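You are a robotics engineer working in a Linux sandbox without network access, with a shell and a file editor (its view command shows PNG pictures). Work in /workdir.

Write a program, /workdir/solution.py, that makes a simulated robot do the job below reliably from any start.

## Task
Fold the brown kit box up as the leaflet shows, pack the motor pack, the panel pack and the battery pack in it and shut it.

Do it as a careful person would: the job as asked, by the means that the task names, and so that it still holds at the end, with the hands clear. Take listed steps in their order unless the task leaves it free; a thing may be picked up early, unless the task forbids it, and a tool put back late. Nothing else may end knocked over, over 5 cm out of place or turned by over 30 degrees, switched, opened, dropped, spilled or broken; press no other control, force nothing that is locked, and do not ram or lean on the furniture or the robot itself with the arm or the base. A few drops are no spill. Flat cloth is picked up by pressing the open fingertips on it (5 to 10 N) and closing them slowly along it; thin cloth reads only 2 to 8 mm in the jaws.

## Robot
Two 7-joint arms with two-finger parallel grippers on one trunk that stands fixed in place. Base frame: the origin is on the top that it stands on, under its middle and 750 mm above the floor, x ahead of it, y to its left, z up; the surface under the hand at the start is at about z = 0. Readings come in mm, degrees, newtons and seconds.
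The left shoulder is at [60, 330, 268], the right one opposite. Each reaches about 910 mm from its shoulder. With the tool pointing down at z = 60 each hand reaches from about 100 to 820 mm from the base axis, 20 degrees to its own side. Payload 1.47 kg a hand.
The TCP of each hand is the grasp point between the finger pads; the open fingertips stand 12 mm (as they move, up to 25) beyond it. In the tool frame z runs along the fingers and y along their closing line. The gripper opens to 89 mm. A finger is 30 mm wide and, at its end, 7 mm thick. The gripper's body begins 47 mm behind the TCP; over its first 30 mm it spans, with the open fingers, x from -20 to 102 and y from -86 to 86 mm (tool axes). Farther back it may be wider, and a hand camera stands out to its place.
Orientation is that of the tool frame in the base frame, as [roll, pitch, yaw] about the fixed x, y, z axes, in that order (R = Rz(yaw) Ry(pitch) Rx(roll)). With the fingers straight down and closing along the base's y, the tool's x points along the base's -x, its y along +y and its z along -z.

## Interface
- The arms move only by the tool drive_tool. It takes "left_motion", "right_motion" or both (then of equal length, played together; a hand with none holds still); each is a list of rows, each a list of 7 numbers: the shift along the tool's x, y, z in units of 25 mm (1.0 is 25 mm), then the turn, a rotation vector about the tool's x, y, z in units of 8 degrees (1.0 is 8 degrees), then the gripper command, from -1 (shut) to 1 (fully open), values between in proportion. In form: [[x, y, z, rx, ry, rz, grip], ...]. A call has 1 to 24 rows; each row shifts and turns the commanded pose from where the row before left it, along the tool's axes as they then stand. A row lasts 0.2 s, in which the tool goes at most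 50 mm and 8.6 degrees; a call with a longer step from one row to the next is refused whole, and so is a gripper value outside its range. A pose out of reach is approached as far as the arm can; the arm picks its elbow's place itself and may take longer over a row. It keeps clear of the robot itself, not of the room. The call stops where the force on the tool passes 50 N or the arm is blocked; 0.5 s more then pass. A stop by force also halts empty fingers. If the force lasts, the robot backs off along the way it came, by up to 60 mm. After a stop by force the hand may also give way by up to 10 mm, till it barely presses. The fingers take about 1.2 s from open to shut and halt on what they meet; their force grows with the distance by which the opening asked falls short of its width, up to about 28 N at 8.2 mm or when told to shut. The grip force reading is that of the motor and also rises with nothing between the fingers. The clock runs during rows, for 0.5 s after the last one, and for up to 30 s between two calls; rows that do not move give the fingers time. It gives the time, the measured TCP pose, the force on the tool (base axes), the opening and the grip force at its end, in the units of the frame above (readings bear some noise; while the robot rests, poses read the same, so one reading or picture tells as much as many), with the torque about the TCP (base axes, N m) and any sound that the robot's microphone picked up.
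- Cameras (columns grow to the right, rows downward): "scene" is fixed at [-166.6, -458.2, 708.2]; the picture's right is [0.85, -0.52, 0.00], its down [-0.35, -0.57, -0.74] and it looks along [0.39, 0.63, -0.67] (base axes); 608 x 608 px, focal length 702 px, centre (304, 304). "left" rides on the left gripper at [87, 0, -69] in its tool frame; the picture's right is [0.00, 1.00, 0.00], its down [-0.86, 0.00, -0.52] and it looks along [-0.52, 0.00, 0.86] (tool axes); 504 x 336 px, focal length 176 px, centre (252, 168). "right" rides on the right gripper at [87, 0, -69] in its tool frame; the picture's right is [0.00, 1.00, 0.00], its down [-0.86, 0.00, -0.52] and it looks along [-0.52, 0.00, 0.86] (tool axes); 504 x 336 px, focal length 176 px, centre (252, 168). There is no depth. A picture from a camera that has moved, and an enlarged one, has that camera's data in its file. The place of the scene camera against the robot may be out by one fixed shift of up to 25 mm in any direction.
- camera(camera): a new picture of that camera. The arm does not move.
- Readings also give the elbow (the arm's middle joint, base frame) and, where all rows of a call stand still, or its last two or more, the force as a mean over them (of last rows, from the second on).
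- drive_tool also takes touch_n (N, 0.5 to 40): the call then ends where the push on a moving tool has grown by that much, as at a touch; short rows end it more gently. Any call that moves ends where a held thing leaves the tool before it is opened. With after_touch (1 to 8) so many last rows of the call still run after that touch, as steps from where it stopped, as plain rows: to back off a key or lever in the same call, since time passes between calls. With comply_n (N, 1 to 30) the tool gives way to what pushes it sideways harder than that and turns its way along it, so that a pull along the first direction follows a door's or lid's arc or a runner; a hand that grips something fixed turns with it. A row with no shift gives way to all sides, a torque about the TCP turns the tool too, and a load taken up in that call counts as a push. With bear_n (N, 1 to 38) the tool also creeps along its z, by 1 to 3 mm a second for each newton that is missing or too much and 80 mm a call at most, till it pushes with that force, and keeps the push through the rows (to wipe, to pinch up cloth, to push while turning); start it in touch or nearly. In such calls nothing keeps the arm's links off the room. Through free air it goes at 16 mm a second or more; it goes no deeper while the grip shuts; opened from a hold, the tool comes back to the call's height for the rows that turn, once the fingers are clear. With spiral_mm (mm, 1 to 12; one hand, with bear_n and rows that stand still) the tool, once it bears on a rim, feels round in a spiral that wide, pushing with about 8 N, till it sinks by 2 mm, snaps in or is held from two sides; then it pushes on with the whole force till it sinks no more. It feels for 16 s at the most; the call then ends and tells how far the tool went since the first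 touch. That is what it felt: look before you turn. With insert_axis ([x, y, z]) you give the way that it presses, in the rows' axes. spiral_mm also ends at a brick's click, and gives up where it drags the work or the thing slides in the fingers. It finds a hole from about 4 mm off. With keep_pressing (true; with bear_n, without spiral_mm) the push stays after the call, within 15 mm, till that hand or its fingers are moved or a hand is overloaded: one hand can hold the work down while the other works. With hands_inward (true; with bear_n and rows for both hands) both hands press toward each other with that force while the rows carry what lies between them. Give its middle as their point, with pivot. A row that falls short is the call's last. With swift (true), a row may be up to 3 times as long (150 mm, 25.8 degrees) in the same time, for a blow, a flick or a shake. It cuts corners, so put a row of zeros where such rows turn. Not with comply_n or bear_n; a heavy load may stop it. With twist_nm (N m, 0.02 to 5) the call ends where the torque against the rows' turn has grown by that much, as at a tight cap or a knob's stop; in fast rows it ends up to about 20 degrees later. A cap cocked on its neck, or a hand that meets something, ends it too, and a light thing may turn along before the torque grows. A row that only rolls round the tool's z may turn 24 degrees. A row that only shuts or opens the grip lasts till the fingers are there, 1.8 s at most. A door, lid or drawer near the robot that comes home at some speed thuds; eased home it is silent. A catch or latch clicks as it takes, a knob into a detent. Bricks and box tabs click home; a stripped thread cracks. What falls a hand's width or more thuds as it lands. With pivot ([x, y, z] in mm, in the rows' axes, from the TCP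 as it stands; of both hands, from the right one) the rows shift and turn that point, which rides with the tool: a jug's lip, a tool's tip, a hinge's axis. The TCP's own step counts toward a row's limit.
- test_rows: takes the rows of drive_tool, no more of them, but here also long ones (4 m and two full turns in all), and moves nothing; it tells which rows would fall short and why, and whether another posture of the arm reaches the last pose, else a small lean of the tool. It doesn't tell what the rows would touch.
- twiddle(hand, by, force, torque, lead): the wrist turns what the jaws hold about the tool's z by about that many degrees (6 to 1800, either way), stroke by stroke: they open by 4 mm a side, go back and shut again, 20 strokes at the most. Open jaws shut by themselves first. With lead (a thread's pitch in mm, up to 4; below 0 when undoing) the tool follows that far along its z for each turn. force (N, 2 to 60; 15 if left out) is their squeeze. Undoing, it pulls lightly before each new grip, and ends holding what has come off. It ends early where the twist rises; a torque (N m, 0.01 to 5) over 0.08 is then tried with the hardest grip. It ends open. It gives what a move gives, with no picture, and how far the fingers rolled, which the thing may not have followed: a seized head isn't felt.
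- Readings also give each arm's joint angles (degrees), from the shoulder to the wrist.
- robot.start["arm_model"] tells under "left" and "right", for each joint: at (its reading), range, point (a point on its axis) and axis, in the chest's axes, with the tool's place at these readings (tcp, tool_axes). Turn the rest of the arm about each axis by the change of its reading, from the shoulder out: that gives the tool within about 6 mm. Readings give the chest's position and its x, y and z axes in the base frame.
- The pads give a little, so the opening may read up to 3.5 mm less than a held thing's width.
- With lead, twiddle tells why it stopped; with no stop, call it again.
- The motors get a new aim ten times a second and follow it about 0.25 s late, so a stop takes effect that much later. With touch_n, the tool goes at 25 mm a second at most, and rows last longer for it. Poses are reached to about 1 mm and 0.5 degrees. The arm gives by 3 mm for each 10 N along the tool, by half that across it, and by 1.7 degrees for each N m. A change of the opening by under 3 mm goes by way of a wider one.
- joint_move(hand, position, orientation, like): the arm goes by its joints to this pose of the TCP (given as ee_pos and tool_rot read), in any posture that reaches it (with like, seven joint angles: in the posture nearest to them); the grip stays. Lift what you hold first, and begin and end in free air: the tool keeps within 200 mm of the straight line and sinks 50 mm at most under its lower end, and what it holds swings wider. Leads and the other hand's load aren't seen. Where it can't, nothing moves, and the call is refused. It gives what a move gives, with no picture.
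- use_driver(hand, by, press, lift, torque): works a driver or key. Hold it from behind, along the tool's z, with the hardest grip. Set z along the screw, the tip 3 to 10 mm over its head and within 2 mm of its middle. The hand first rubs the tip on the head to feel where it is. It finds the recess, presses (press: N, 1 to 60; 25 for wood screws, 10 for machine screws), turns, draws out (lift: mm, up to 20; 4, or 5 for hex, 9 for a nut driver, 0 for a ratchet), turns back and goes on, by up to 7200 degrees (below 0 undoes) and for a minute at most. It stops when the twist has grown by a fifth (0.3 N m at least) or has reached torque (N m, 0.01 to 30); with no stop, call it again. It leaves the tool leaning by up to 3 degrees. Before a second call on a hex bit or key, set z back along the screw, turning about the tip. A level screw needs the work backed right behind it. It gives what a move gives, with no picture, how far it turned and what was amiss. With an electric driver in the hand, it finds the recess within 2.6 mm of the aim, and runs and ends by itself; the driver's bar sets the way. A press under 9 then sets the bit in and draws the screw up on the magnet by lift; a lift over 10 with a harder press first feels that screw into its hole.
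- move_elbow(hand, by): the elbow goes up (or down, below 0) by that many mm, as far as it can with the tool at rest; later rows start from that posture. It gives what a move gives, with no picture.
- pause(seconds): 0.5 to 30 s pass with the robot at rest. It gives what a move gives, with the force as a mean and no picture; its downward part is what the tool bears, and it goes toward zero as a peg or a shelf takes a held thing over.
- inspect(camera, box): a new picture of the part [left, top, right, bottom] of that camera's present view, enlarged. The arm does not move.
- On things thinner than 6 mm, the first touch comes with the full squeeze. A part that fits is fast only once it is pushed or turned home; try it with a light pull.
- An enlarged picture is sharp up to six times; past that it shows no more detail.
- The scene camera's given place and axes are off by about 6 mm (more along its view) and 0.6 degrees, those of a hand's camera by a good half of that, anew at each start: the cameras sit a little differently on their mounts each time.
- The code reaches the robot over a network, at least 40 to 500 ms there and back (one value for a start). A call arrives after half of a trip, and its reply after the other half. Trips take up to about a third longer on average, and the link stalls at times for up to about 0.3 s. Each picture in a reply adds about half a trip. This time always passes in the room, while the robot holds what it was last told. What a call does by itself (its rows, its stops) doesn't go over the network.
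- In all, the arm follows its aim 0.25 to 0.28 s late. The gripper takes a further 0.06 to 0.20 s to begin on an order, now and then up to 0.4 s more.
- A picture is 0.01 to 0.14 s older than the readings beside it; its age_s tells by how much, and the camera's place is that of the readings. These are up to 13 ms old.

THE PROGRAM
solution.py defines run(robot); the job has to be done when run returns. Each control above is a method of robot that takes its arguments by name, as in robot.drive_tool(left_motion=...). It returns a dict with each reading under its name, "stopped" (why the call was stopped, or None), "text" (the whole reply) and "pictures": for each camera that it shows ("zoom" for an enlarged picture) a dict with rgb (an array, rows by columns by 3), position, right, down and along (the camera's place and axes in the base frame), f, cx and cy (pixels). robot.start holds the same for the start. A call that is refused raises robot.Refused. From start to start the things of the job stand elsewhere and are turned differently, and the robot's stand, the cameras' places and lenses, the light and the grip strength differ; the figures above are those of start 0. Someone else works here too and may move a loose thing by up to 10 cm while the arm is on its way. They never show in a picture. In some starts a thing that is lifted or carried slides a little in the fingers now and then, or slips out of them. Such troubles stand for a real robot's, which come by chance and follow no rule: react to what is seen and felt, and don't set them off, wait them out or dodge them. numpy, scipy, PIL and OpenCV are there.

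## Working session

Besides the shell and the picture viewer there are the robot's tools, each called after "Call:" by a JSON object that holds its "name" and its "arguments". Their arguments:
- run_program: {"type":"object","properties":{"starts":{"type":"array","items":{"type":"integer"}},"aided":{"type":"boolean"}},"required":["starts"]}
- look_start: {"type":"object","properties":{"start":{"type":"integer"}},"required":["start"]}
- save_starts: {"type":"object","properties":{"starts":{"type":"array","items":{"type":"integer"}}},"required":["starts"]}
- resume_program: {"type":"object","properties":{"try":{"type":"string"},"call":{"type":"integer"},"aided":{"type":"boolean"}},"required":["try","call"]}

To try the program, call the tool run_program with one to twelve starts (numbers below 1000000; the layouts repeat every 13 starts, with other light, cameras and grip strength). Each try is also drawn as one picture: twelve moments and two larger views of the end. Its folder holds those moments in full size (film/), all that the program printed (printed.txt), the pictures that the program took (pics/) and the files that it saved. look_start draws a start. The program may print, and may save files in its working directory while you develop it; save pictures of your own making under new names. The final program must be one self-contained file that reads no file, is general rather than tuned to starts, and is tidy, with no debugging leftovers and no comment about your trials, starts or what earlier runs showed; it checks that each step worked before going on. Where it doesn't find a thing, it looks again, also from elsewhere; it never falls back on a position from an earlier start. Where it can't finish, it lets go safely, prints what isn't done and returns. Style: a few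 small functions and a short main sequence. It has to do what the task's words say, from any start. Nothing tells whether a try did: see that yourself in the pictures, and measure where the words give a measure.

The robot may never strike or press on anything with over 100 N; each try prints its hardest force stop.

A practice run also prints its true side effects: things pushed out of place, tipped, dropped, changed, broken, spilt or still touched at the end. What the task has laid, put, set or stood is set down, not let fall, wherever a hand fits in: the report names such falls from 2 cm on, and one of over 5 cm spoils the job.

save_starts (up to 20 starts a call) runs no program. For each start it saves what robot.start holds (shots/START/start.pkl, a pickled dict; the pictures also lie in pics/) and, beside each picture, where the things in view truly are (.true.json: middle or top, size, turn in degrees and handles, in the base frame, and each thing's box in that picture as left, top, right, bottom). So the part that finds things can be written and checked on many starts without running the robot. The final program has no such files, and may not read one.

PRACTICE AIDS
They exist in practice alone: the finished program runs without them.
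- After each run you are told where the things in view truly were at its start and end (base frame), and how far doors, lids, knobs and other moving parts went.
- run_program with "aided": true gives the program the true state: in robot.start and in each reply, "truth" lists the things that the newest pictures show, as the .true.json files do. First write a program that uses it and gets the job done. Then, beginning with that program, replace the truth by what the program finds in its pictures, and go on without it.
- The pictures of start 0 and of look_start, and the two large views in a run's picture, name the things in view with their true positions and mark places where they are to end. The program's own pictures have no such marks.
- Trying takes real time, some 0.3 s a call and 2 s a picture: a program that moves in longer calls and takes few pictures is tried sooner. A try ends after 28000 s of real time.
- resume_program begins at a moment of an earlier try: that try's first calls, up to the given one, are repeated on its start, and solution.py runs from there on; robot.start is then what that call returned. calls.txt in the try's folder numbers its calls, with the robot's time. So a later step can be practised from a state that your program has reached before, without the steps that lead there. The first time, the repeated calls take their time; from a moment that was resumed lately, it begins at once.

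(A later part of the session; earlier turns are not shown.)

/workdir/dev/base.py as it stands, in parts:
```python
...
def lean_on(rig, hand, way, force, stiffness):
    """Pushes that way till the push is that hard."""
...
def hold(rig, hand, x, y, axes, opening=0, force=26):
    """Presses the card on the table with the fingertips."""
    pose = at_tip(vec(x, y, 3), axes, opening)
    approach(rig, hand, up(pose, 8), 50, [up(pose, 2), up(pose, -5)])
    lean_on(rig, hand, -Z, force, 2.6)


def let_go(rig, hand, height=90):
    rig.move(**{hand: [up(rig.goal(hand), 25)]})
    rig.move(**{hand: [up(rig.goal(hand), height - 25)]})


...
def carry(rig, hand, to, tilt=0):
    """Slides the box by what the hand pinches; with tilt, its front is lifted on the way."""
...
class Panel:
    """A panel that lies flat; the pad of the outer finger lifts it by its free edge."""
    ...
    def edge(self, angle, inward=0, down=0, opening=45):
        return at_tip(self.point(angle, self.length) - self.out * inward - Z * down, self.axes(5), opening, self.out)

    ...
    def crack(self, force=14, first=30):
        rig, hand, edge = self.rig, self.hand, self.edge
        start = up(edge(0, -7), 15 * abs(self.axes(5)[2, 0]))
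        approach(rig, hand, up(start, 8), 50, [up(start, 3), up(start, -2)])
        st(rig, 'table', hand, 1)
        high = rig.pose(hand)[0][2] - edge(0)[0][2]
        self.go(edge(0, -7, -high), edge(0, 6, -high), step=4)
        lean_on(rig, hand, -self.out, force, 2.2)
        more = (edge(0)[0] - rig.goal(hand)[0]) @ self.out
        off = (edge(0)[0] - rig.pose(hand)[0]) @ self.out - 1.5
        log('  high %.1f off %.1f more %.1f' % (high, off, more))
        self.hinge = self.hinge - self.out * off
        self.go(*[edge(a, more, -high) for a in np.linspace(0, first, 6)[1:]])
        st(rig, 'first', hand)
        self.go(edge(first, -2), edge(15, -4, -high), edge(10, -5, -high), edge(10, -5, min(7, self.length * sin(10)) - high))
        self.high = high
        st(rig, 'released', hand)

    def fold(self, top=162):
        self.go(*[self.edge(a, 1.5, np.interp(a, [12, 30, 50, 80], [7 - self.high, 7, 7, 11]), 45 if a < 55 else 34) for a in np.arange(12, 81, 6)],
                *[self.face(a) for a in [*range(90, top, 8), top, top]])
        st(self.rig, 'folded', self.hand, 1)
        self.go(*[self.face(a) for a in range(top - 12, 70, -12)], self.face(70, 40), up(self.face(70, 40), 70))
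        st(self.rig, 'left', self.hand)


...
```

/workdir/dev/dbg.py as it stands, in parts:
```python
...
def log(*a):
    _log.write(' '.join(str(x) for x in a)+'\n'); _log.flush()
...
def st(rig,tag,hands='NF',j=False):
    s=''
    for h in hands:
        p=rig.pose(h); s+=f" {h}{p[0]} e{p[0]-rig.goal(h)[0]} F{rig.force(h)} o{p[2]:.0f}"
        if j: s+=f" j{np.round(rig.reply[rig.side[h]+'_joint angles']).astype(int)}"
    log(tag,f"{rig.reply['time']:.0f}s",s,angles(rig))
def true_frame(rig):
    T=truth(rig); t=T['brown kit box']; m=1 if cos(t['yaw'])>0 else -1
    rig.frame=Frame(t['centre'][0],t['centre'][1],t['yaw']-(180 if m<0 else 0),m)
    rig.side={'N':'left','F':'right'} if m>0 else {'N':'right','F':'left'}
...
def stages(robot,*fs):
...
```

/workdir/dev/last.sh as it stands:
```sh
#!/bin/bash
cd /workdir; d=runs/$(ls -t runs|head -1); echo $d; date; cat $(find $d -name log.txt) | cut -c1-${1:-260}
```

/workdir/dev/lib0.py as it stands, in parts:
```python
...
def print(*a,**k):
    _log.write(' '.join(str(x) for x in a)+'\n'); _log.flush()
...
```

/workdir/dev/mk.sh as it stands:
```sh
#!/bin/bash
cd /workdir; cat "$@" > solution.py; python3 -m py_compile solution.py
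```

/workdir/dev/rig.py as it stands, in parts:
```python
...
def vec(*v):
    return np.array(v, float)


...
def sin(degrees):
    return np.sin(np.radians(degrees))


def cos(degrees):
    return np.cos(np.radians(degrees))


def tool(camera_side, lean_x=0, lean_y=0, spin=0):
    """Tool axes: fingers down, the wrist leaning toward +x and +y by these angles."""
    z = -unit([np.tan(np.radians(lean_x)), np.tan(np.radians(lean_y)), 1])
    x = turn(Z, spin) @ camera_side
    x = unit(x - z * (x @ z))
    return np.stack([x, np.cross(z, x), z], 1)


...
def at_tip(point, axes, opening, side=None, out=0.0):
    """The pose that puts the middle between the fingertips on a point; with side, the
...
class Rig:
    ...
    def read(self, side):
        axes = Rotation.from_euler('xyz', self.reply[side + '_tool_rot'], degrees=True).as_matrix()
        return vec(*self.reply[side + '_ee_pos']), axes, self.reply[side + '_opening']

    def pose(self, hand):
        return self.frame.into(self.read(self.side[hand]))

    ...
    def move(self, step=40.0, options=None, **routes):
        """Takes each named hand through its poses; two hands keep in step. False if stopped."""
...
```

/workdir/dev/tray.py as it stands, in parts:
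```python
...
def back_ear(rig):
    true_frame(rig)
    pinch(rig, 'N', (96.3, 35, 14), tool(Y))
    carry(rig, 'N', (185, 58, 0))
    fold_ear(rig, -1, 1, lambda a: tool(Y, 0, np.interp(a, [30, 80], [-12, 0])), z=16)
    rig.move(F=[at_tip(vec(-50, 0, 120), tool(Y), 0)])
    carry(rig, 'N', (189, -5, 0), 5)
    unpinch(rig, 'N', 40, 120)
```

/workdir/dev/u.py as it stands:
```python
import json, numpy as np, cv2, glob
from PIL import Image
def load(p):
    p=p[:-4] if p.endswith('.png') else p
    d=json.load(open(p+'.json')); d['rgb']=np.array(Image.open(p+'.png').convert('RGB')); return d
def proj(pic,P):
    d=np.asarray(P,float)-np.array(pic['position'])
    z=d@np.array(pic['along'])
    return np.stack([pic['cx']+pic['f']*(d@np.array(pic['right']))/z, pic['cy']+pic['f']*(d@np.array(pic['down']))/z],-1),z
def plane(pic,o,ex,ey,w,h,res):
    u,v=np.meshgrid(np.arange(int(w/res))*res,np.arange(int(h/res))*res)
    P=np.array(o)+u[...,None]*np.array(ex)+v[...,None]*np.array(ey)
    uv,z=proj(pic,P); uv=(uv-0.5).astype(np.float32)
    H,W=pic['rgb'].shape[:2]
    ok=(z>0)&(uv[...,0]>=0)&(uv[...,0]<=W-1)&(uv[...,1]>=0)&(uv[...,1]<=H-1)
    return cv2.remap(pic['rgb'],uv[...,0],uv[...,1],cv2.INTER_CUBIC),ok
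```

View /workdir/start0/pics/000_scene.png

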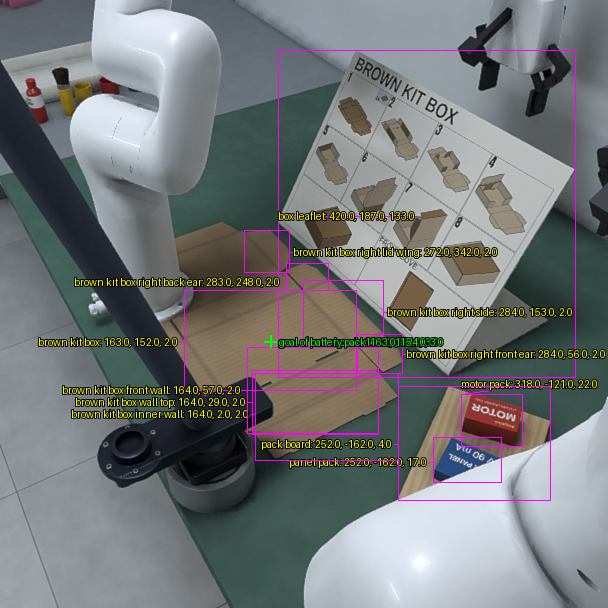

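```bash
cd /workdir; ls runs | tail -20; ls runs/050_start3; ls runs/050_start3/film; cat dev/s6.py; cat dev/kin.py; ls /tmp/*.png | head -50
```

```text
031_start3
032_start3
033_start3
034_start3
035_start3
036_start3
037_start3
038_start3
039_start3
040_start3
041_start3
042_start3
043_start3
044_start3
045_start3
046_start3
047_start3
048_start3
049_start3
050_start3
calls.txt
film
film.png
log.txt
pics
printed.txt
solution.py
00_0s.png
01_17s.png
02_33s.png
03_50s.png
04_68s.png
05_88s.png
06_101s.png
07_121s.png
08_146s.png
09_172s.png
10_205s.png
11_233s.png
def about(pose,point,axis,deg,opening=None):
    R=turn(axis,deg); return point+R@(pose[0]-point),R@pose[1],pose[2] if opening is None else opening
def poke(point,normal,axes):
    """shut fingers touching a panel at a point; normal points from the panel to the fingers"""
    return at_tip(point+axes[:,0]*15*np.clip(5*normal@axes[:,0],-1,1)+axes[:,1]*7*np.clip(5*normal@axes[:,1],-1,1),axes,0)
BACK=vec(0,71.7,1.5)
def take_tray(rig):
    true_frame(rig)
    st(rig,'start','N')
    for k in range(3):
        rig.reply=rig.robot.pause(seconds=1); shot(rig,'N'); st(rig,'waited','N')
    rig.move(N=[hi(rig.goal('N'),90)]); st(rig,'N up','N')
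    pinch_side(rig,'N',1,35,tool(Y),50)
    carry(rig,'N',(190,62,0))
def back_ear(rig):
    def at(a,out=0):
        ax=tool(Y,0,np.interp(a,[30,80],[-12,0]))
        r=np.interp(a,[20,60],[30,38]); d=vec(sin(a),cos(a),0); n=vec(-cos(a),sin(a),0)
        return poke(vec(-98,68.2,16)+d*r+n*(1.5+out),n,ax)
    rig.move(F=[shifted(rig.goal('F'),0,0),hi(at(0,18),55),at(0,18)]); st(rig,'beside',j=1)
    rig.move(F=[at(a) for a in np.r_[np.arange(0,61,12)]]); st(rig,'ear 60',j=1)
    rig.move(F=[at(a) for a in np.r_[np.arange(72,150,12),152,152]]); st(rig,'ear in',j=1)
    rig.move(F=[at(a) for a in np.arange(135,55,-15)]+[at(60),hi(at(60),55),shifted(at(60),vec(20,-90,70))]); st(rig,'ear out')
    unpinch(rig,'N',40,120)
    rig.move(N=[bench(rig,(vec(330,480,300),tool(X),0))]); st(rig,'N parked',j=1)
def tilt(rig):
    true_frame(rig)
    p=at_tip(vec(0,-68,12),tool(X),0)
    rig.move(F=[shifted(p,Z*90,40),shifted(p,0,40)]); st(rig,'astride','F'); rig.move(F=[shifted(p,0,14)]*3); st(rig,'14','F')
    rig.move(F=[shifted(p,0,7)]*3); st(rig,'7','F'); rig.move(F=[p]*3); st(rig,'pinched','F',j=1)
    rig.move(F=[about(p,BACK,X,-b) for b in (8,16)]); st(rig,f'tilt','F',1)
    carry(rig,'F',(190,10,0))
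    for a in (32,48,64):
        rig.move(F=[about(p,BACK,X,-b) for b in (a-8,a)]); st(rig,f'tilt {a}','F',1)
    zoom(rig,(0,50,30),200,rig.scene)
    rig.move(F=[about(p,BACK,X,-b) for b in np.arange(56,15,-8)]); st(rig,'down','F',1)
    carry(rig,'F',(190,60,0))
    rig.move(F=[about(p,BACK,X,-b) for b in (8,0)]); st(rig,'down','F',1)
def run(robot):
    stages(robot,lock,take_tray,back_ear,tilt)
import numpy as np, pickle
from scipy.spatial.transform import Rotation as Rot
S=pickle.load(open('/workdir/shots/0/start.pkl','rb'))
def rv(a,t):
    K=np.array([[0,-a[2],a[1]],[a[2],0,-a[0]],[-a[1],a[0],0]]); return np.eye(3)+np.sin(t)*K+(1-np.cos(t))*K@K
class Arm:
    def __init__(s,h):
        m=S['arm_model'][h]; s.at=np.radians(m['at']); s.rng=np.radians(m['range']); o=np.array([0,0,268.])
        s.pt=np.array(m['point'])+o; s.ax=np.array(m['axis']); s.ax/=np.linalg.norm(s.ax,axis=1)[:,None]; s.tcp=np.array(m['tcp'])+o; s.R0=np.array(m['tool_axes']).T
    def fk(s,q):
        R=np.eye(3); t=np.zeros(3); P=[];Ax=[]
        for i in range(7):
            P.append(R@s.pt[i]+t); Ax.append(R@s.ax[i])
            r=rv(s.ax[i],q[i]-s.at[i]); t=t+R@(s.pt[i]-r@s.pt[i]); R=R@r
        return R@s.tcp+t,R@s.R0,np.array(P),np.array(Ax)
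    def ik(s,p,R,q0,it=80):
        q=np.array(q0,float)
        for k in range(it):
            x,Q,P,Ax=s.fk(q); e=np.r_[(p-x)/300,Rot.from_matrix(R@Q.T).as_rotvec()]
            if np.linalg.norm(e)<1e-3: return q
            J=np.r_[np.cross(Ax,x-P).T/300,Ax.T]
            d=J.T@np.linalg.solve(J@J.T+1e-3*np.eye(6),e); d*=min(1,0.4/np.abs(d).max())
            q=np.clip(q+d,s.rng[:,0],s.rng[:,1])
        return None
/tmp/a.png
/tmp/all.png
/tmp/leaf.png
/tmp/m.png
/tmp/maps.png
/tmp/o.png
```

View /tmp/leaf.png

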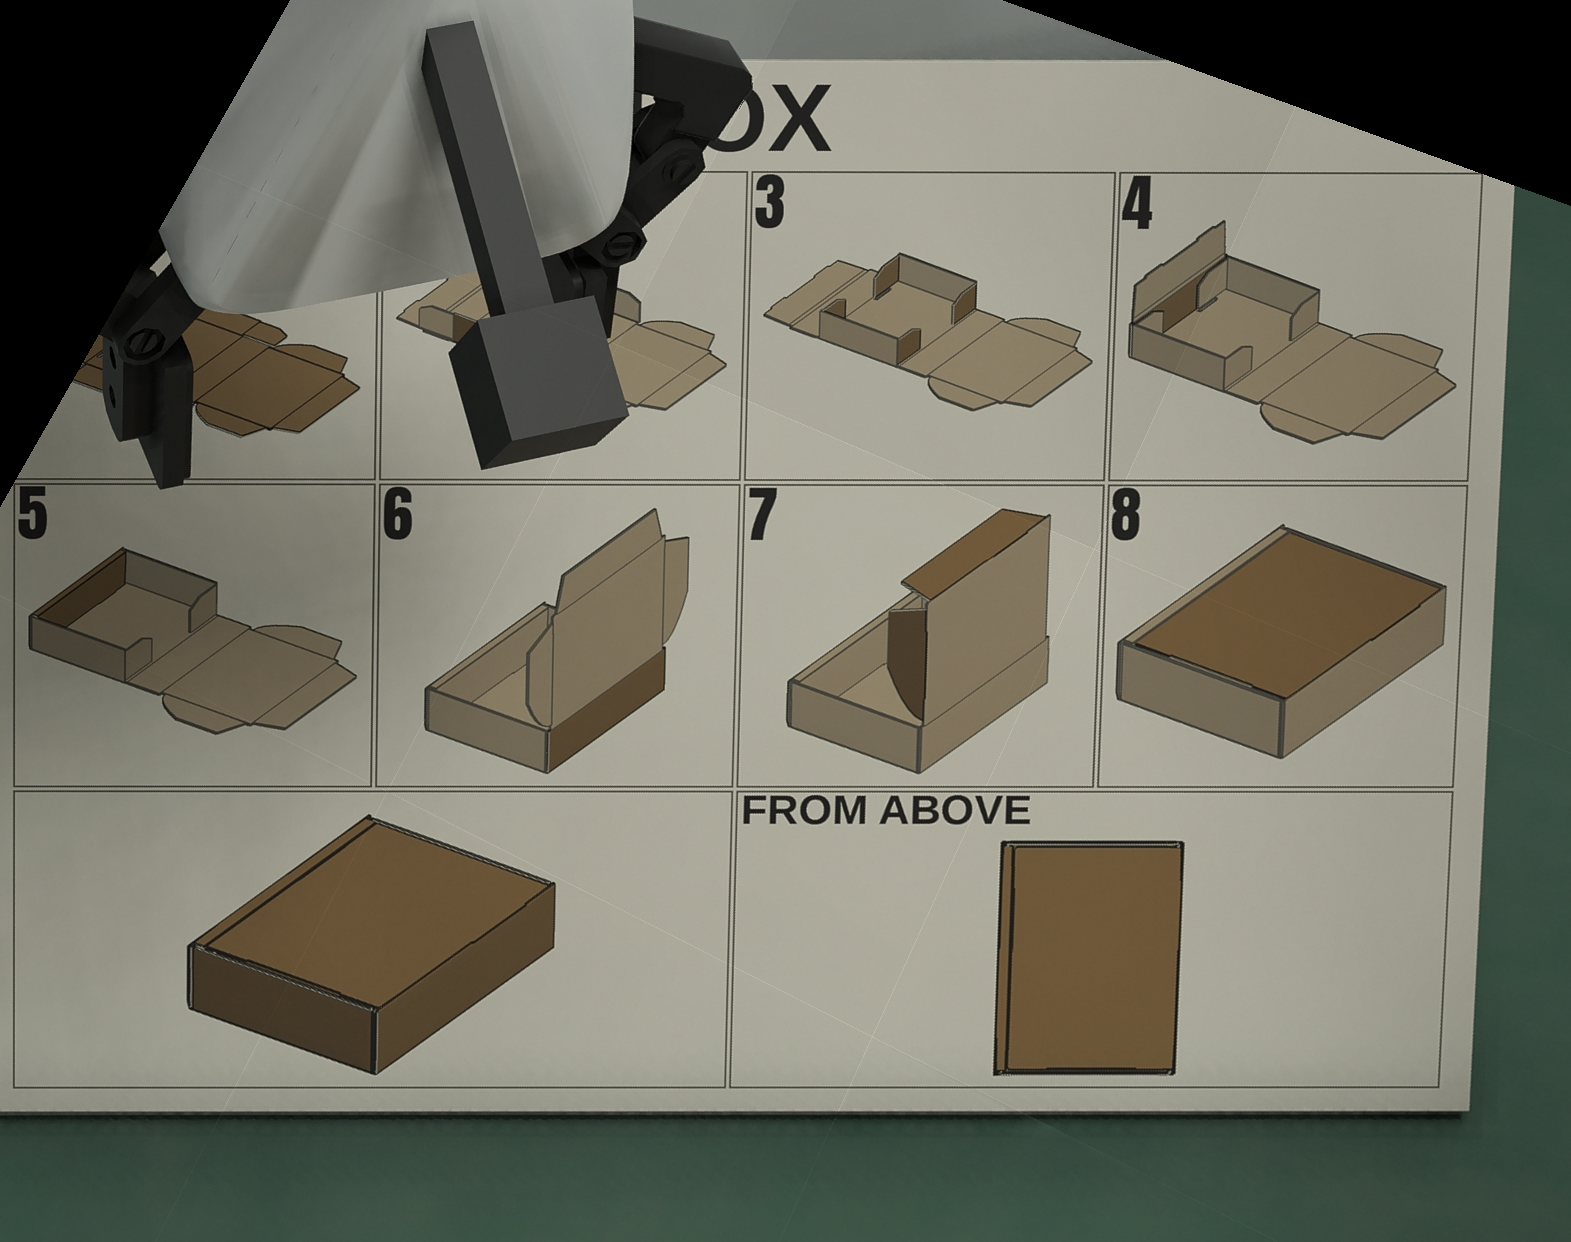

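View /workdir/runs/050_start3/film.png

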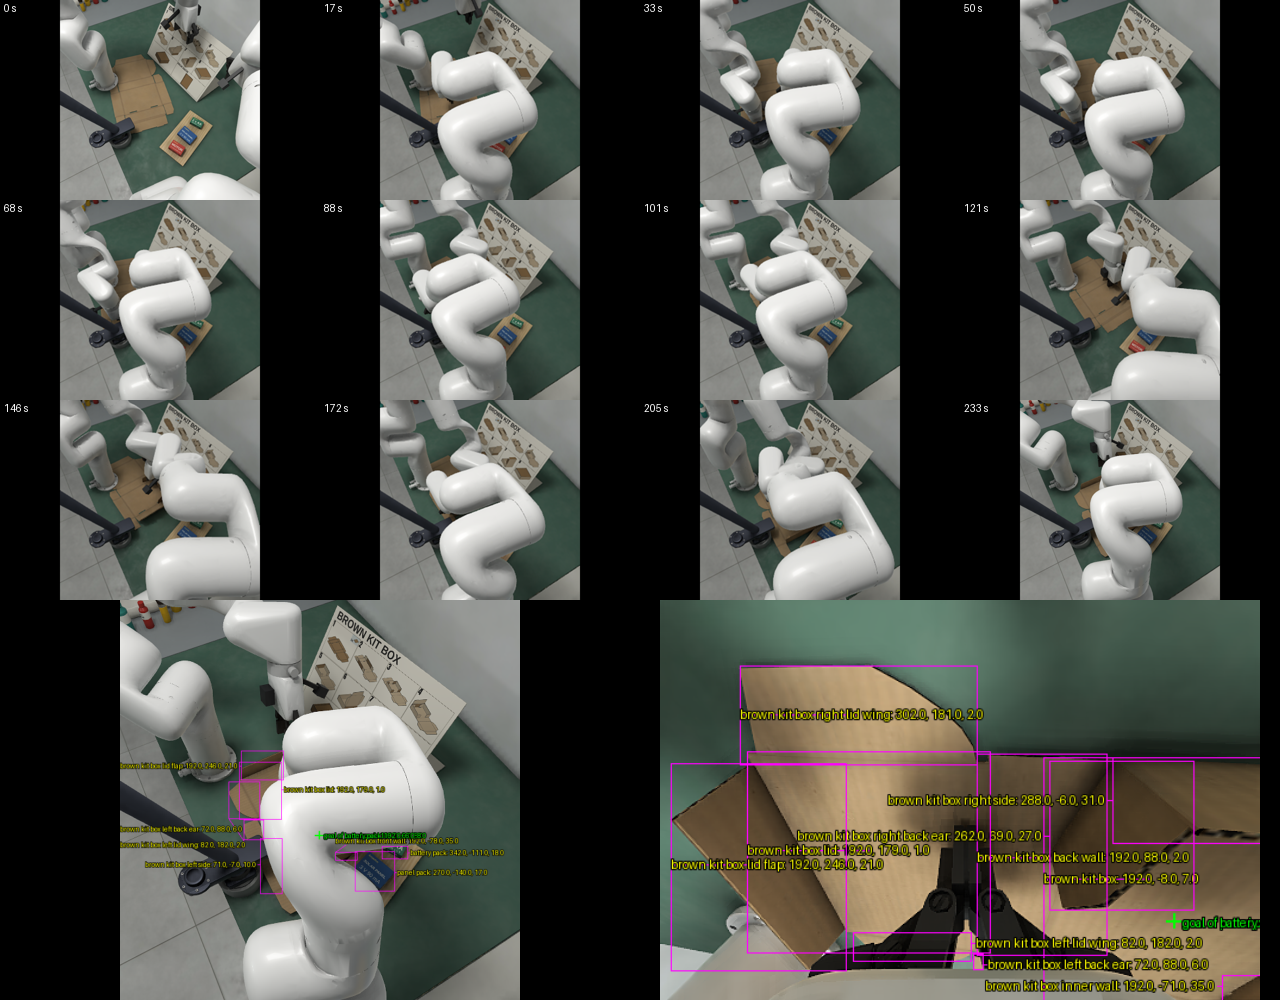

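```bash
cd /workdir; dev/last.sh 230 | sed 's/ e\[[^]]*\]//g'
```

```text
runs/050_start3
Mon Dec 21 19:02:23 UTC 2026
place [-64.8 -12.7   0. ] 2.9
lean 8s  F[ 19.6 -18.5  27.1] F[-1.2 -5.1 15.9] o0  box[0 1 2] 0 t0
place [-12.   -9.4   0. ] 11.5
lean 14s  F[ 19.3 -18.4  26.9] F[-0.6 -5.8 15.9] o0  box[0 1 2] 0 t0
place [-2.7 -4.9  0. ] 16.8
==== drag_blank done, calls 12
lean 25s  N[-55.6 -61.4  26.9] F[-3.1 10.4 31.2] o0  box[0 0 2] 0 t0
table 27s  F[132.6  -7.3  25.6] F[ 0.8 -2.3  5.7] o46 j[ 73  21  -7 128  13  33 -18]  box[ 0 -1  2] 0 t0
lean 31s  F[121.5  -7.   25.4] F[13.5  1.7  0.8] o48  box[-1 -1  2] 1 t0
  high 0.3 off 1.6 more 13.5
first 33s  F[113.4  -7.4  49.9] F[13.4 -0.2  4.7] o48 fs=32 box[-2 -2  2] 1 t0
released 34s  F[128.2  -8.5  25.9] F[-0.  -0.2  1.6] o45 fs=10 box[-2 -2  2] 1 t0
folded 40s  F[60.8 -9.6 48.7] F[10.  -8.6 16.7] o25 j[ 75  17  -3 128  25  38 -22] fbe=-24 ffe=-24 fs=146 box[-2 -2  2] 1 t0
left 42s  F[ 96.3 -10.3 133.7] F[-0.7 -0.8  1.2] o40 fbe=-11 ffe=-11 fs=75 box[-1 -2  2] 1 t0
beside 47s  F[109.6 -97.7  38.3] F[ 0.8 -1.  -0.2] o0 j[ 70   6  -2 147  16  29 -21] fbe=-11 ffe=16 fs=84 box[-1 -2  2] 1 t0
ear in 50s  F[ 74.7 -50.7  40.2] F[-0.5 -0.1 -0.1] o0 j[ 76  12  -4 138  17  32 -15] fbe=-11 ffe=148 fs=70 box[-1 -2  2] 1 t0
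ear out 52s  F[  75.8 -105.1   91.3] F[ 0.5  0.5 -0.5] o0 fbe=-11 ffe=76 fs=66 box[ 0 -2  2] 1 t0
beside 57s  F[110.   96.4  37.4] F[ 0.2  0.3 -0.2] o0 j[ 72  34  -4 102  15  45 -16] fbe=10 ffe=76 fs=82 box[ 0 -2  2] 1 t0
ear in 60s  F[75.1 51.6 39.7] F[-1.   1.   0.6] o0 j[ 76  27  -4 115  16  40 -14] fbe=148 ffe=76 fs=69 box[ 0 -2  2] 1 t0
ear out 62s  F[ 76.2 103.3  91.6] F[-0.5 -0.4  0.2] o0 fbe=76 ffe=76 fs=67 box[ 0 -2  2] 1 t0
pinched 67s  F[96.4  0.6 39.1] F[-3.3 -1.5  0.9] o3 j[ 80  20  -8 127   5  34  -6] fbe=75 ffe=76 fs=90 box[ 0 -3  2] 1 t0
carried 71s  F[96.2 -0.4 39.2] F[0.4 0.3 0.3] o3 j[ 70  28  -4 112   3  40 -34] fbe=75 ffe=76 fs=90 box[ 0 -2  2] 0 t0
==== far_side done, calls 38
lean 83s  N[61.4  5.1 28.5] F[-4.6 10.8 31.9] o0 fbe=75 ffe=76 fs=75 box[ 0 -1  2] 0 t0
table 88s  F[-131.4   -4.8   24.8] F[-0.7 -3.2  7.6] o46 j[ 81  18  10 132 -16  30   7] fbe=75 ffe=76 fs=75 box[ 1 -1  2] 0 t0
lean 92s  F[-119.7   -4.3   25.3] F[-13.1  -2.3   5.3] o48 fbe=75 ffe=76 fs=75 box[ 3 -2  2] -1 t0
  high -0.5 off 3.4 more 13.3
first 94s  F[-109.6   -6.4   47.5] F[-13.3  -4.3   3. ] o48 ns=28 fbe=75 ffe=75 fs=75 box[ 7 -4  2] 0 t0
released 96s  F[-124.8   -4.4   25.9] F[-0.   0.6  0.4] o45 ns=8 fbe=75 ffe=75 fs=75 box[ 7 -4  2] 0 t0
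folded 101s  F[-52.6  -6.6  41.8] F[ 0.1 -0.7  0.1] o24 j[ 79  17   5 130 -31  33  13] ns=8 fbe=75 ffe=75 fs=75 box[ 7 -4  2] 0 t0
left 104s  F[-96.1  -3.4 133.5] F[ 0.8 -0.1  0.2] o40 ns=8 fbe=75 ffe=75 fs=75 box[ 7 -4  2] 0 t0
beside 108s  F[-112.1  -94.6   37.4] F[0.4 0.1 0.6] o0 j[ 84  14   8 133 -19  53  10] ns=8 fbe=75 ffe=75 fs=75 box[-1  0  2] 0 t0
ear in 112s  F[-69.6 -50.   37.9] F[-0.3 -0.6  0.3] o0 j[ 70  12   9 138   7  32 -24] ns=8 fbe=75 ffe=75 fs=75 box[-1  0  2] 0 t0
ear out 114s  F[ -78.  -102.    92.1] F[ 0.4  0.3 -0.3] o0 ns=8 fbe=75 ffe=75 fs=75 box[-1  0  2] 0 t0
==== near_side done, calls 56
lean 121s  N[67.3 41.9 28.4] F[-7.1  6.5 25.1] o0 ns=8 fbe=75 ffe=75 fs=75 box[-2  0  2] -1 t0
lean 125s  F[  55.8 -152.7   25.1] F[  0.1 -12.6   9. ] o48 fbe=75 ffe=75 fs=75 box[1 0 2] 0 t0
off 0.4526023057123041 more 7.654608390399119
curled 128s  F[  54.9 -125.9   70.3] F[-4.  -8.6  9.8] o47 iw=44 fbe=75 ffe=75 fs=75 wt=18 box[1 1 2] 0 t0
released 129s  F[  54.6 -161.2   29.2] F[ 0.5 -0.9 -0.2] o45 iw=17 fbe=75 ffe=75 fs=75 wt=4 box[1 1 2] 0 t0
pinched 133s  F[  55.9 -125.4   56.6] F[-1.7 -5.5  5.1] o3 iw=73 fbe=75 ffe=75 fs=75 wt=17 box[1 1 2] 0 t0
up 136s  F[ 56.2 -72.9 109.8] F[-1.2 -3.8 12.5] o3 fw=87 iw=2 ns=8 fbe=75 ffe=88 fs=71 wt=2 box[1 1 1] 0 t0
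back 138s  F[  53.4 -114.   167.1] F[ 0.1 -0.6  0.3] o40 fw=41 iw=26 ns=8 fbe=75 ffe=76 fs=71 wt=7 box[1 1 2] 0 t0
==== front_wall done, calls 69
pinched 146s  N[96.5 35.2 37.9] F[ 0.3  0.2 -0.2] o3 j[ 68 -18 -43 169 -28  28 147] fw=37 iw=26 ns=8 fbe=75 ffe=86 fs=90 wt=7 box[ 0 -1  2] 0 t0
before 149s  F[ -34.4 -179.2   80.3] F[ 0.1 -0.  -0.5] o0 fw=37 iw=26 fbe=75 ffe=86 fs=90 wt=7 box[0 0 2] 0 t0
up 152s  F[-45.3 -76.3  91.6] F[ 2.  -3.3  1.6] o20 fw=90 iw=30 ns=8 fbe=75 ffe=90 fs=90 wt=9 box[-1  2  2] -1 t0
astride 154s  F[-82.1 -74.1  63. ] F[ 0.3 -2.8  3.2] o89 fw=90 iw=38 ns=8 fbe=75 ffe=90 fs=90 wt=12 box[0 1 2] -1 t0
side in 155s  F[-73.5 -72.6  70. ] F[-1.3 -2.5  5.7] o66 fw=90 iw=47 ns=8 fbe=75 ffe=90 fs=90 wt=15 box[-1  1  2] -1 t0
press 157s  F[-70.9 -66.4  67.6] F[-1.2 -8.8 14.7] o66 fw=91 iw=56 ns=8 fbe=75 ffe=112 fs=90 wt=33 box[0 2 2] -1 t0
==== roll_wall done, calls 78
   ! 80 stopped in row 6 (right hand): the held thing left the tool; the commanded pose is now the measured one
roll 167s  N[ 55.8 -56.4  43.1] F[-0.8  1.2  3.8] o39 F[-69.3 -69.   66.9] F[0.2 0.1 0.3] o63 fw=90 iw=65 ns=8 fbe=75 ffe=91 fs=88 wt=75 box[1 0 2] 0 t0
deep 169s  N[ 55.7 -67.7  32.3] F[2.1 3.  2.9] o17 F[-69.5 -69.   67. ] F[-1.3 -1.3 -0.5] o63 fw=89 iw=96 ns=8 fbe=75 ffe=90 fs=88 wt=74 box[ 1 -2  2] 0 t0
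loose 171s  N[ 55.2 -68.   31. ] F[-0.5  0.5  0.1] o11 F[-69.3 -68.8  67. ] F[ 0.   0.1 -0.1] o63 fw=90 iw=106 ns=8 fbe=75 ffe=90 fs=88 wt=72 box[ 1 -1  2] 1 t0
   ! 84 heard: click, click
lean 174s  F[-68.  -65.7  60.9] F[ -0.6 -10.4  26.8] o68 fw=91 iw=93 ns=8 fbe=75 ffe=90 fs=89 wt=86 box[1 0 2] 1 t0
squeezed 176s  N[ 55.3 -67.6  31. ] F[-0.8  2.4 -0.2] o10 F[-67.6 -65.5  60.8] F[-0.1 -7.9 25. ] o68 fw=90 iw=92 ns=8 fbe=75 ffe=90 fs=89 wt=88 box[1 0 2] 0 t0
   ! 88 stopped in row 1 (right hand): the held thing left the tool; the commanded pose is now the measured one
free 182s  N[ 55.9 -68.3 123.2] F[ 1.7  0.3 -1.1] o40 F[-70.1 -67.4 133.3] F[-0.4 -0.3 -0.1] o89 fw=89 iw=92 ns=8 fbe=75 ffe=90 fs=89 wt=87 box[ 2 -1  2] 0 t0
==== lock_tabs done, calls 91
pinched 188s  N[96.  36.5 38.9] F[ 0.9  0.1 -0.4] o3 j[ 69 -19 -45 169 -29  28 146] fw=89 iw=92 ns=8 fbe=75 ffe=90 fs=89 wt=87 box[-1  0  2] 0 t0
carried 191s  N[97.4 35.9 38.7] F[1.1 1.2 3.3] o3 j[ 86  -5 -40 158  -7  25 142] fw=89 iw=92 ns=8 fbe=75 ffe=90 fs=90 wt=87 box[ 1 -1  2] 0 t0
beside 195s  F[-106.6   92.4   38.5] F[0.4 1.1 0.4] o0 j[ 86  16   1 137   2  15  -4] fw=89 iw=92 ns=8 fbe=75 ffe=90 fs=90 wt=87 box[ 1 -1  2] 0 t0
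ear in 199s  F[-71.5  51.6  39.9] F[ 0.3  0.8 -0.4] o0 j[ 83  14   0 135  -1  31  -6] fw=89 iw=92 ns=8 fbe=75 ffe=90 fs=90 wt=87 box[ 1 -1  2] 0 t0
ear out 201s  F[-73.8 101.9  95.2] F[-0.4 -0.1 -0.7] o0 fw=89 iw=92 ns=8 fbe=75 ffe=90 fs=90 wt=87 box[ 1 -1  2] 0 t0
carried 205s  N[98.5 32.7 42.9] F[ 0.1 -0.7  5.9] o3 j[ 50   4   2 149   1  26 142] fw=89 iw=92 ns=8 fbe=75 ffe=90 fs=90 wt=87 box[ 2 -5  7] 0 t2
==== back_ear done, calls 100
N over 211s  N[ 75.1 298.4 143.8] F[ 0.7 -0.3 -0.7] o45 j[ 47 -50 -37 163 -24  72  33] fw=89 iw=92 ns=8 fbe=75 wt=87 box[0 0 6] 0 t2
lean 217s  F[ 41.3 130.2  26.7] F[-4.7 -9.5 27.2] o0 iw=92 lid=2 fbe=75 ffe=90 fs=90 wt=87 box[1 2 7] 0 t3
table 219s  N[ 55.8 279.   27.2] F[-1.6  0.7  7.2] o46 j[ 52 -29 -53 175 -30  37  30] iw=92 lid=2 fbe=75 ffe=90 fs=90 wt=87 box[1 2 7] 0 t3
lean 221s  N[ 55.6 271.   27.1] F[ 1.2 19.8  0.9] o49 iw=92 lid=2 fbe=75 ffe=90 fs=90 wt=87 box[1 2 7] 0 t3
  high 2.3 off -0.4 more 6.0
first 223s  N[ 55.4 265.3  48. ] F[ 0.3 14.4  3.9] o48 iw=92 lid=2 lf=32 fbe=75 ffe=90 fs=90 wt=87 box[1 2 7] 0 t3
released 224s  N[ 54.8 276.8  27.8] F[-1.8  0.   3.3] o45 iw=92 lid=2 lf=11 fbe=75 ffe=90 fs=90 wt=87 box[1 2 7] 0 t3
folded 230s  N[ 56.1 221.1  40. ] F[1.  3.6 2.4] o25 j[ 63 -32 -59 175 -21  32  28] iw=92 lid=2 lf=165 fbe=75 ffe=90 fs=90 wt=87 box[1 2 7] 0 t3
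left 232s  N[ 55.9 252.2 124.8] F[-0.6 -0.4 -1.2] o40 iw=92 lid=2 lf=85 fbe=75 ffe=90 fs=90 wt=87 box[1 2 7] 0 t3
==== fold_flap done, calls 111
```

```bash
cd /workdir; cat dev/maps.py; python3 - <<'E'
import json,glob,numpy as np
for s in range(13):
    T={}
    for f in glob.glob(f'shots/{s}/pics/*.true.json'):
        d=json.load(open(f)); 
        for t in (d if isinstance(d,list) else d.get('things',d)): T[t['name']]=t
    b=T['brown kit box']; m=1 if np.cos(np.radians(b['yaw']))>0 else -1
    out=f"{s} m{m} "
    for n in ('pack board','motor pack','panel pack','battery pack'):
        if n not in T: out+=f" {n}: -"; continue
        t=T[n]; c=np.array(t['centre'][:2]); a=np.radians(t['yaw']); R=np.array([[np.cos(a),-np.sin(a)],[np.sin(a),np.cos(a)]])
        P=np.array([c+R@(np.array(t['size'][:2])/2*k) for k in [(1,1),(1,-1),(-1,-1),(-1,1)]])*[1,m]
        top=P[P[:,1].argmax()]
        out+=f" {n[:5]}({c[0]:.0f},{c[1]*m:.0f},{t['yaw']*m:.0f}) top({top[0]:.0f},{top[1]:.0f})"
    print(out)
E
```

```text
import sys; sys.path.insert(0,'/workdir/dev')
from u import *
import pickle
res=2.0; X0,X1,Y0,Y1=-300,700,-700,700
ims=[]
for n in range(13):
    pics=[load(f) for f in sorted(glob.glob(f'/workdir/shots/{n}/pics/*.png'))]
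    T={}
    for f in glob.glob(f'/workdir/shots/{n}/pics/*.true.json'):
        for t in json.load(open(f))['things']: T[t['name']]=t
    m=1 if np.cos(np.radians(T['brown kit box']['yaw']))>0 else -1
    # image: up=+x, left=+y (canonical)
    out=np.zeros((int((X1-X0)/res),int((Y1-Y0)/res),3),np.uint8)
    for p in sorted(pics,key=lambda p:-p['f']):
        im,ok=plane(p,(X1,Y1*m,0),(0,-m,0),(-1,0,0),Y1-Y0,X1-X0,res)
        if p['f']<400: 
            ok&=out.sum(2)==0
        out[ok]=im[ok]
    px=lambda x,y:(int((Y1-y)/res),int((X1-x)/res))
    for k,c in (('brown kit box',(255,255,0)),('pack board',(255,128,0)),('box leaflet',(255,0,255)),('motor pack',(255,0,0)),('panel pack',(0,0,255)),('battery pack',(0,255,0))):
        if k not in T: continue
        t=T[k]; a=np.radians(t['yaw']); R=np.array([[np.cos(a),-np.sin(a)],[np.sin(a),np.cos(a)]])
        P=[R@(np.array(t['size'][:2])*s/2)+t['centre'][:2] for s in ((1,1),(1,-1),(-1,-1),(-1,1))]
        cv2.polylines(out,[np.array([px(p[0],p[1]*m) for p in P])],True,c,2)
        if k in('pack board','box leaflet'): print(n,k,[(int(p[0]),int(p[1]*m)) for p in P])
    for c,r in (((0,0),50),((60,330),63),((60,-330),63)): cv2.circle(out,px(*c),int(r/res),(0,255,255),2)
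    cv2.putText(out,str(n),(10,40),0,1.4,(255,255,255),3)
    ims.append(cv2.resize(out,None,fx=.7,fy=.7,interpolation=cv2.INTER_AREA))
ims+= [ims[0]*0]*3
Image.fromarray(np.vstack([np.hstack(ims[i:i+4]) for i in range(0,16,4)])).save('/tmp/maps.png')
0 m1  pack (252,-162,122) top(319,-43) motor(318,-121,127) top(315,-84) panel(252,-162,118) top(258,-117) battery pack: -
1 m1  pack (247,-274,17) top(274,-140) motor(270,-349,22) top(291,-319) panel(247,-274,13) top(277,-240) batte(223,-200,25) top(241,-173)
2 m1  pack (149,-532,-57) top(214,-412) motor(84,-575,-52) top(81,-538) panel(149,-532,-61) top(154,-487) batte(215,-490,-49) top(209,-458)
3 m1  pack (270,-140,-68) top(357,-35) motor(197,-169,-63) top(201,-132) panel(270,-140,-72) top(283,-97) batte(342,-111,-60) top(342,-79)
4 m1  pack (138,-506,101) top(243,-419) motor(215,-491,106) top(226,-456) panel(138,-506,97) top(159,-466) batte(62,-521,109) top(68,-489)
5 m1  pack (118,-193,84) top(5,-116) motor(196,-201,89) top(177,-170) panel(118,-193,80) top(99,-152) batte(40,-186,92) top(56,-157)
6 m-1  pack (117,-574,-46) top(158,-444) motor(173,-520,-51) top(169,-483) panel(117,-574,-42) top(107,-530) batte(62,-629,-54) top(59,-597)
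7 m-1  pack board: - motor(216,-192,-105) top(205,-157) panel(139,-178,-96) top(117,-138) batte(62,-164,-108) top(55,-132)
8 m-1  pack (195,-191,-177) top(254,-68) motor(200,-269,178) top(170,-248) panel(195,-191,-173) top(229,-161) batte(191,-114,175) top(165,-95)
9 m-1  pack (133,-195,-89) top(252,-128) motor(211,-194,-94) top(193,-162) panel(133,-195,-85) top(156,-156) batte(55,-197,-97) top(42,-167)
10 m-1  pack (163,-150,6) top(215,-24) motor(155,-72,1) top(186,-51) panel(163,-150,10) top(195,-118) batte(171,-228,-2) top(144,-211)
11 m1  pack (167,-173,-83) top(278,-94) motor(90,-182,-78) top(103,-148) panel(167,-173,-87) top(191,-135) batte(245,-163,-75) top(254,-132)
12 m1  pack (310,-540,61) top(237,-425) motor(378,-578,66) top(372,-542) panel(310,-540,57) top(308,-495) batte(242,-502,69) top(237,-470)
```

View /tmp/maps.png

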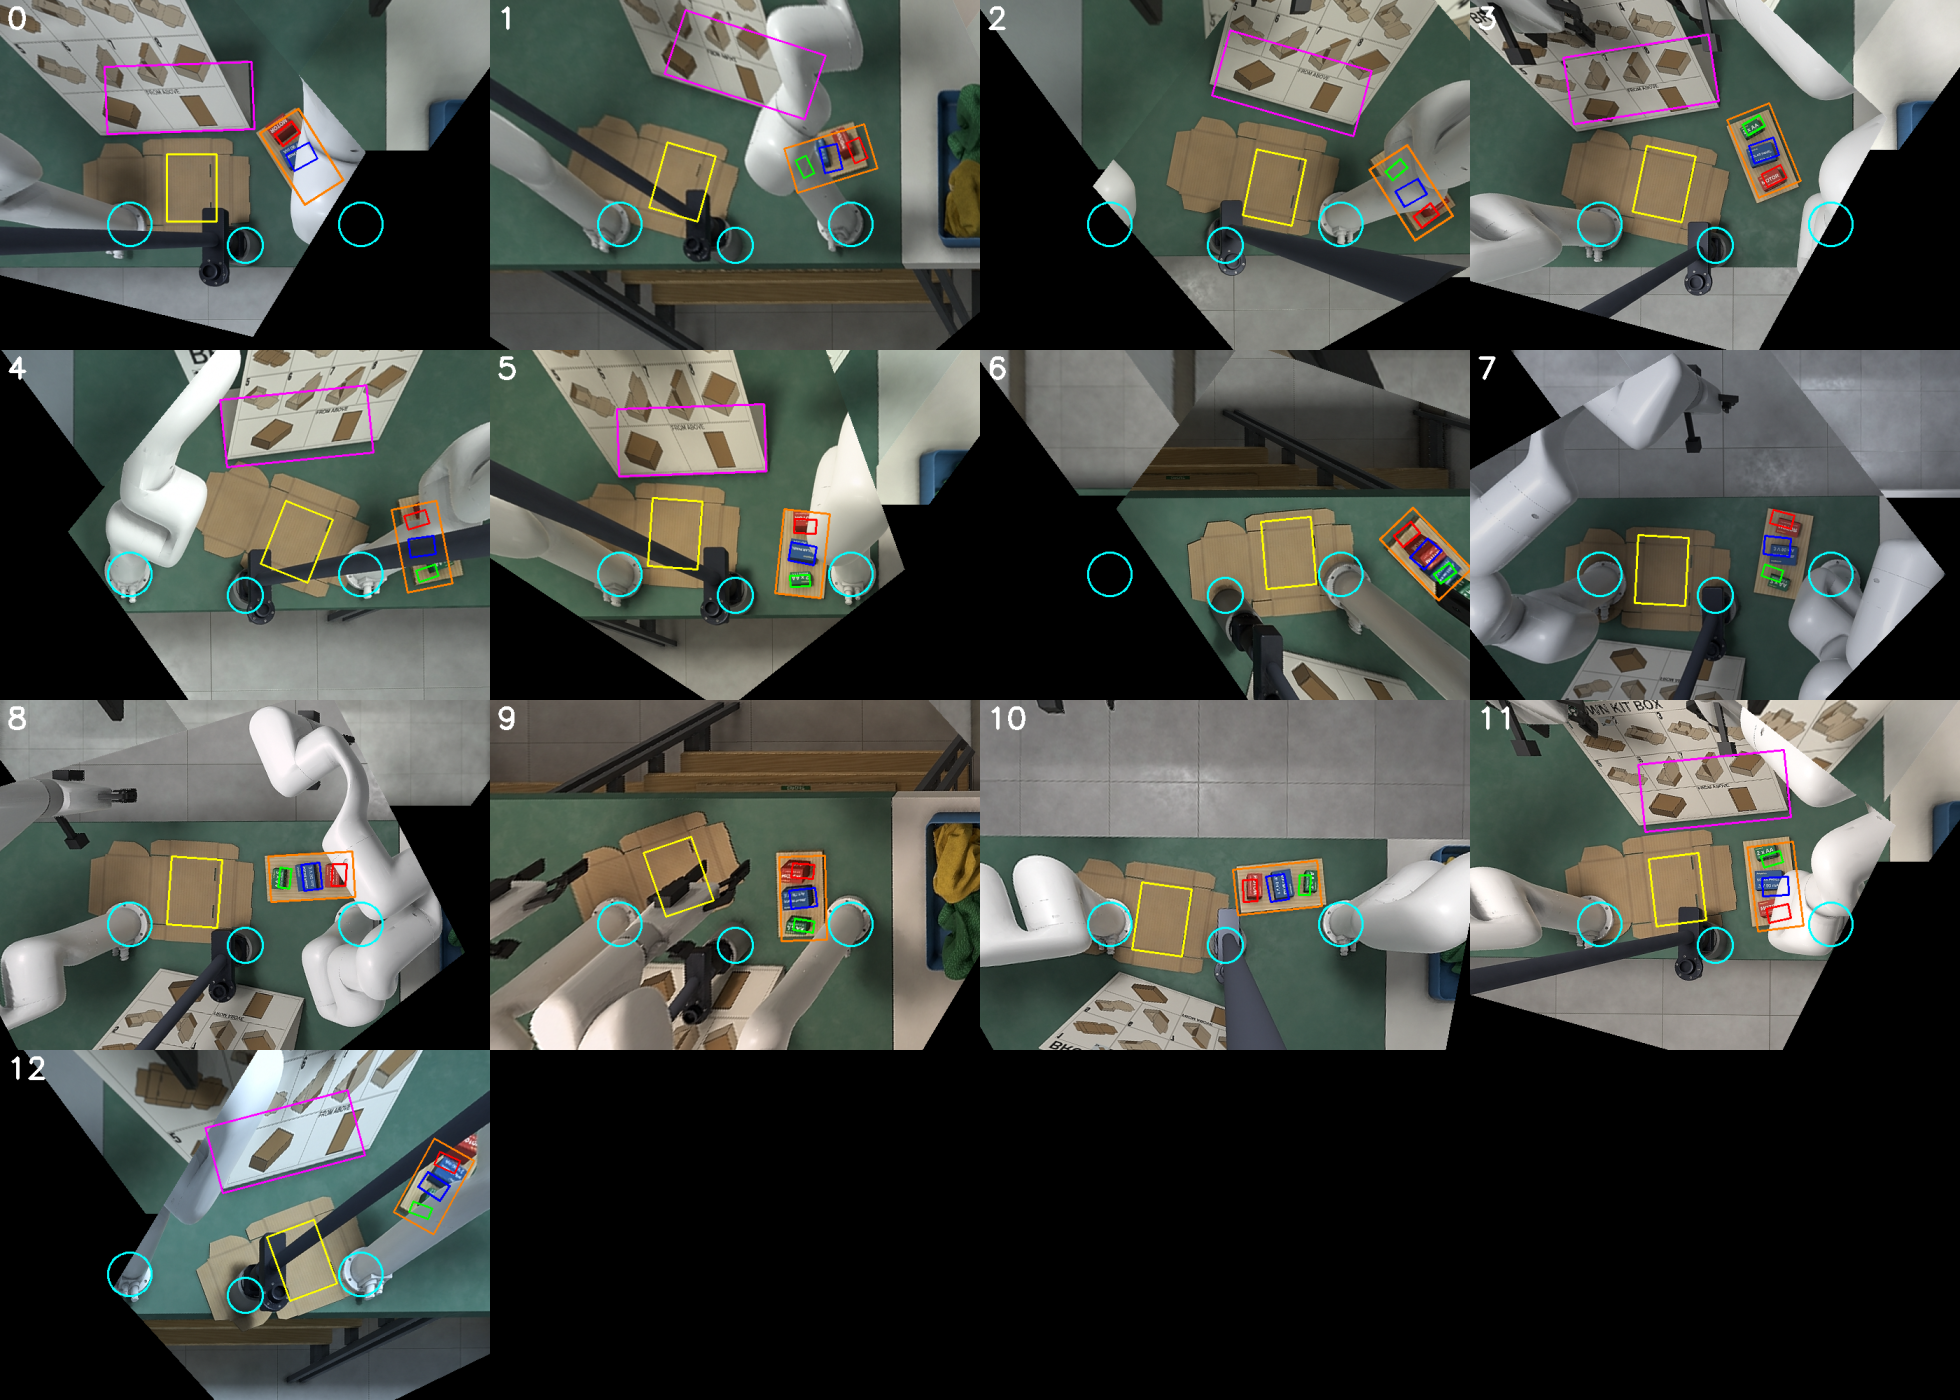

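```bash
cd /workdir
python3 - <<'E'
s=open('dev/base.py').read()
s=s.replace("""        st(rig, 'first', hand)
""","""        st(rig, 'first', hand)
        off = (edge(first)[0] - rig.pose(hand)[0]) @ self.out - 3
        log('  off %.1f' % off)
        self.hinge = self.hinge - self.out * off
""")
s=s.replace("self.edge(a, 1.5, np.interp","self.edge(a, 2.5, np.interp")
s=s.replace("def fold(self, top=162):","def fold(self, top=162, force=0):")
s=s.replace("""        st(self.rig, 'folded', self.hand, 1)
""","""        st(self.rig, 'folded', self.hand, 1)
        if force:
            lean_on(self.rig, self.hand, -Z, force, 2.6)
""")
open('dev/base.py','w').write(s)
s=open('dev/tray.py').read()
s=s.replace("carry(rig, 'N', (189, -5, 0), 5)","carry(rig, 'N', (172, -20, 0), 5)")
open('dev/tray.py','w').write(s)
E
cat > dev/lid.py <<'E'
BACK = vec(0, 71.7, 1.5)
def near_wing(rig):
    true_frame(rig)
    rig.move(N=[at_tip(vec(100, 150, 130), tool(Y, spin=-45), 0)])
    hold(rig, 'N', 60, 186, tool(X, 8))
    rig.move(F=[at_tip(vec(-90, 130, 120), tool(Y, 0, -15), 45)])
    wing = Panel(rig, 'F', vec(-92, 190, 1.5), -X, 40, Y, (0, -15))
    wing.crack()
    wing.fold(178, 10)
def far_wing(rig):
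    true_frame(rig)
    rig.move(F=[at_tip(vec(-60, 170, 100), tool(Y, -5, -8, 45), 0)])
    let_go(rig, 'N', 70)
    hold(rig, 'F', -55, 186, tool(-X, -5))
    rig.move(N=[at_tip(vec(110, 186, 90), tool(Y), 45)])
    wing = Panel(rig, 'N', vec(92, 190, 1.5), X, 40, Y)
    wing.crack()
    wing.fold(178, 10)
def fold_flap(rig):
    true_frame(rig)
    rig.move(N=[at_tip(vec(100, 220, 130), tool(Y, spin=-45), 45), at_tip(vec(70, 300, 120), tool(X, 10), 45)]); st(rig, 'N over', 'N', 1)
    let_go(rig, 'F', 70)
    hold(rig, 'F', 40, 132, tool(-X, 0, -8))
    flap = Panel(rig, 'N', vec(52, 252.6, 1.5), Y, 39.9, X, (10, 0))
    flap.crack()
    flap.fold(130)
def run(robot):
    stages(robot, drag_blank, far_side, near_side, front_wall, roll_wall, lock_tabs, back_ear, near_wing, far_wing, fold_flap)
E
dev/mk.sh dev/rig.py dev/dbg.py dev/base.py dev/tray.py dev/lid.py
```

```text
(no output)
```

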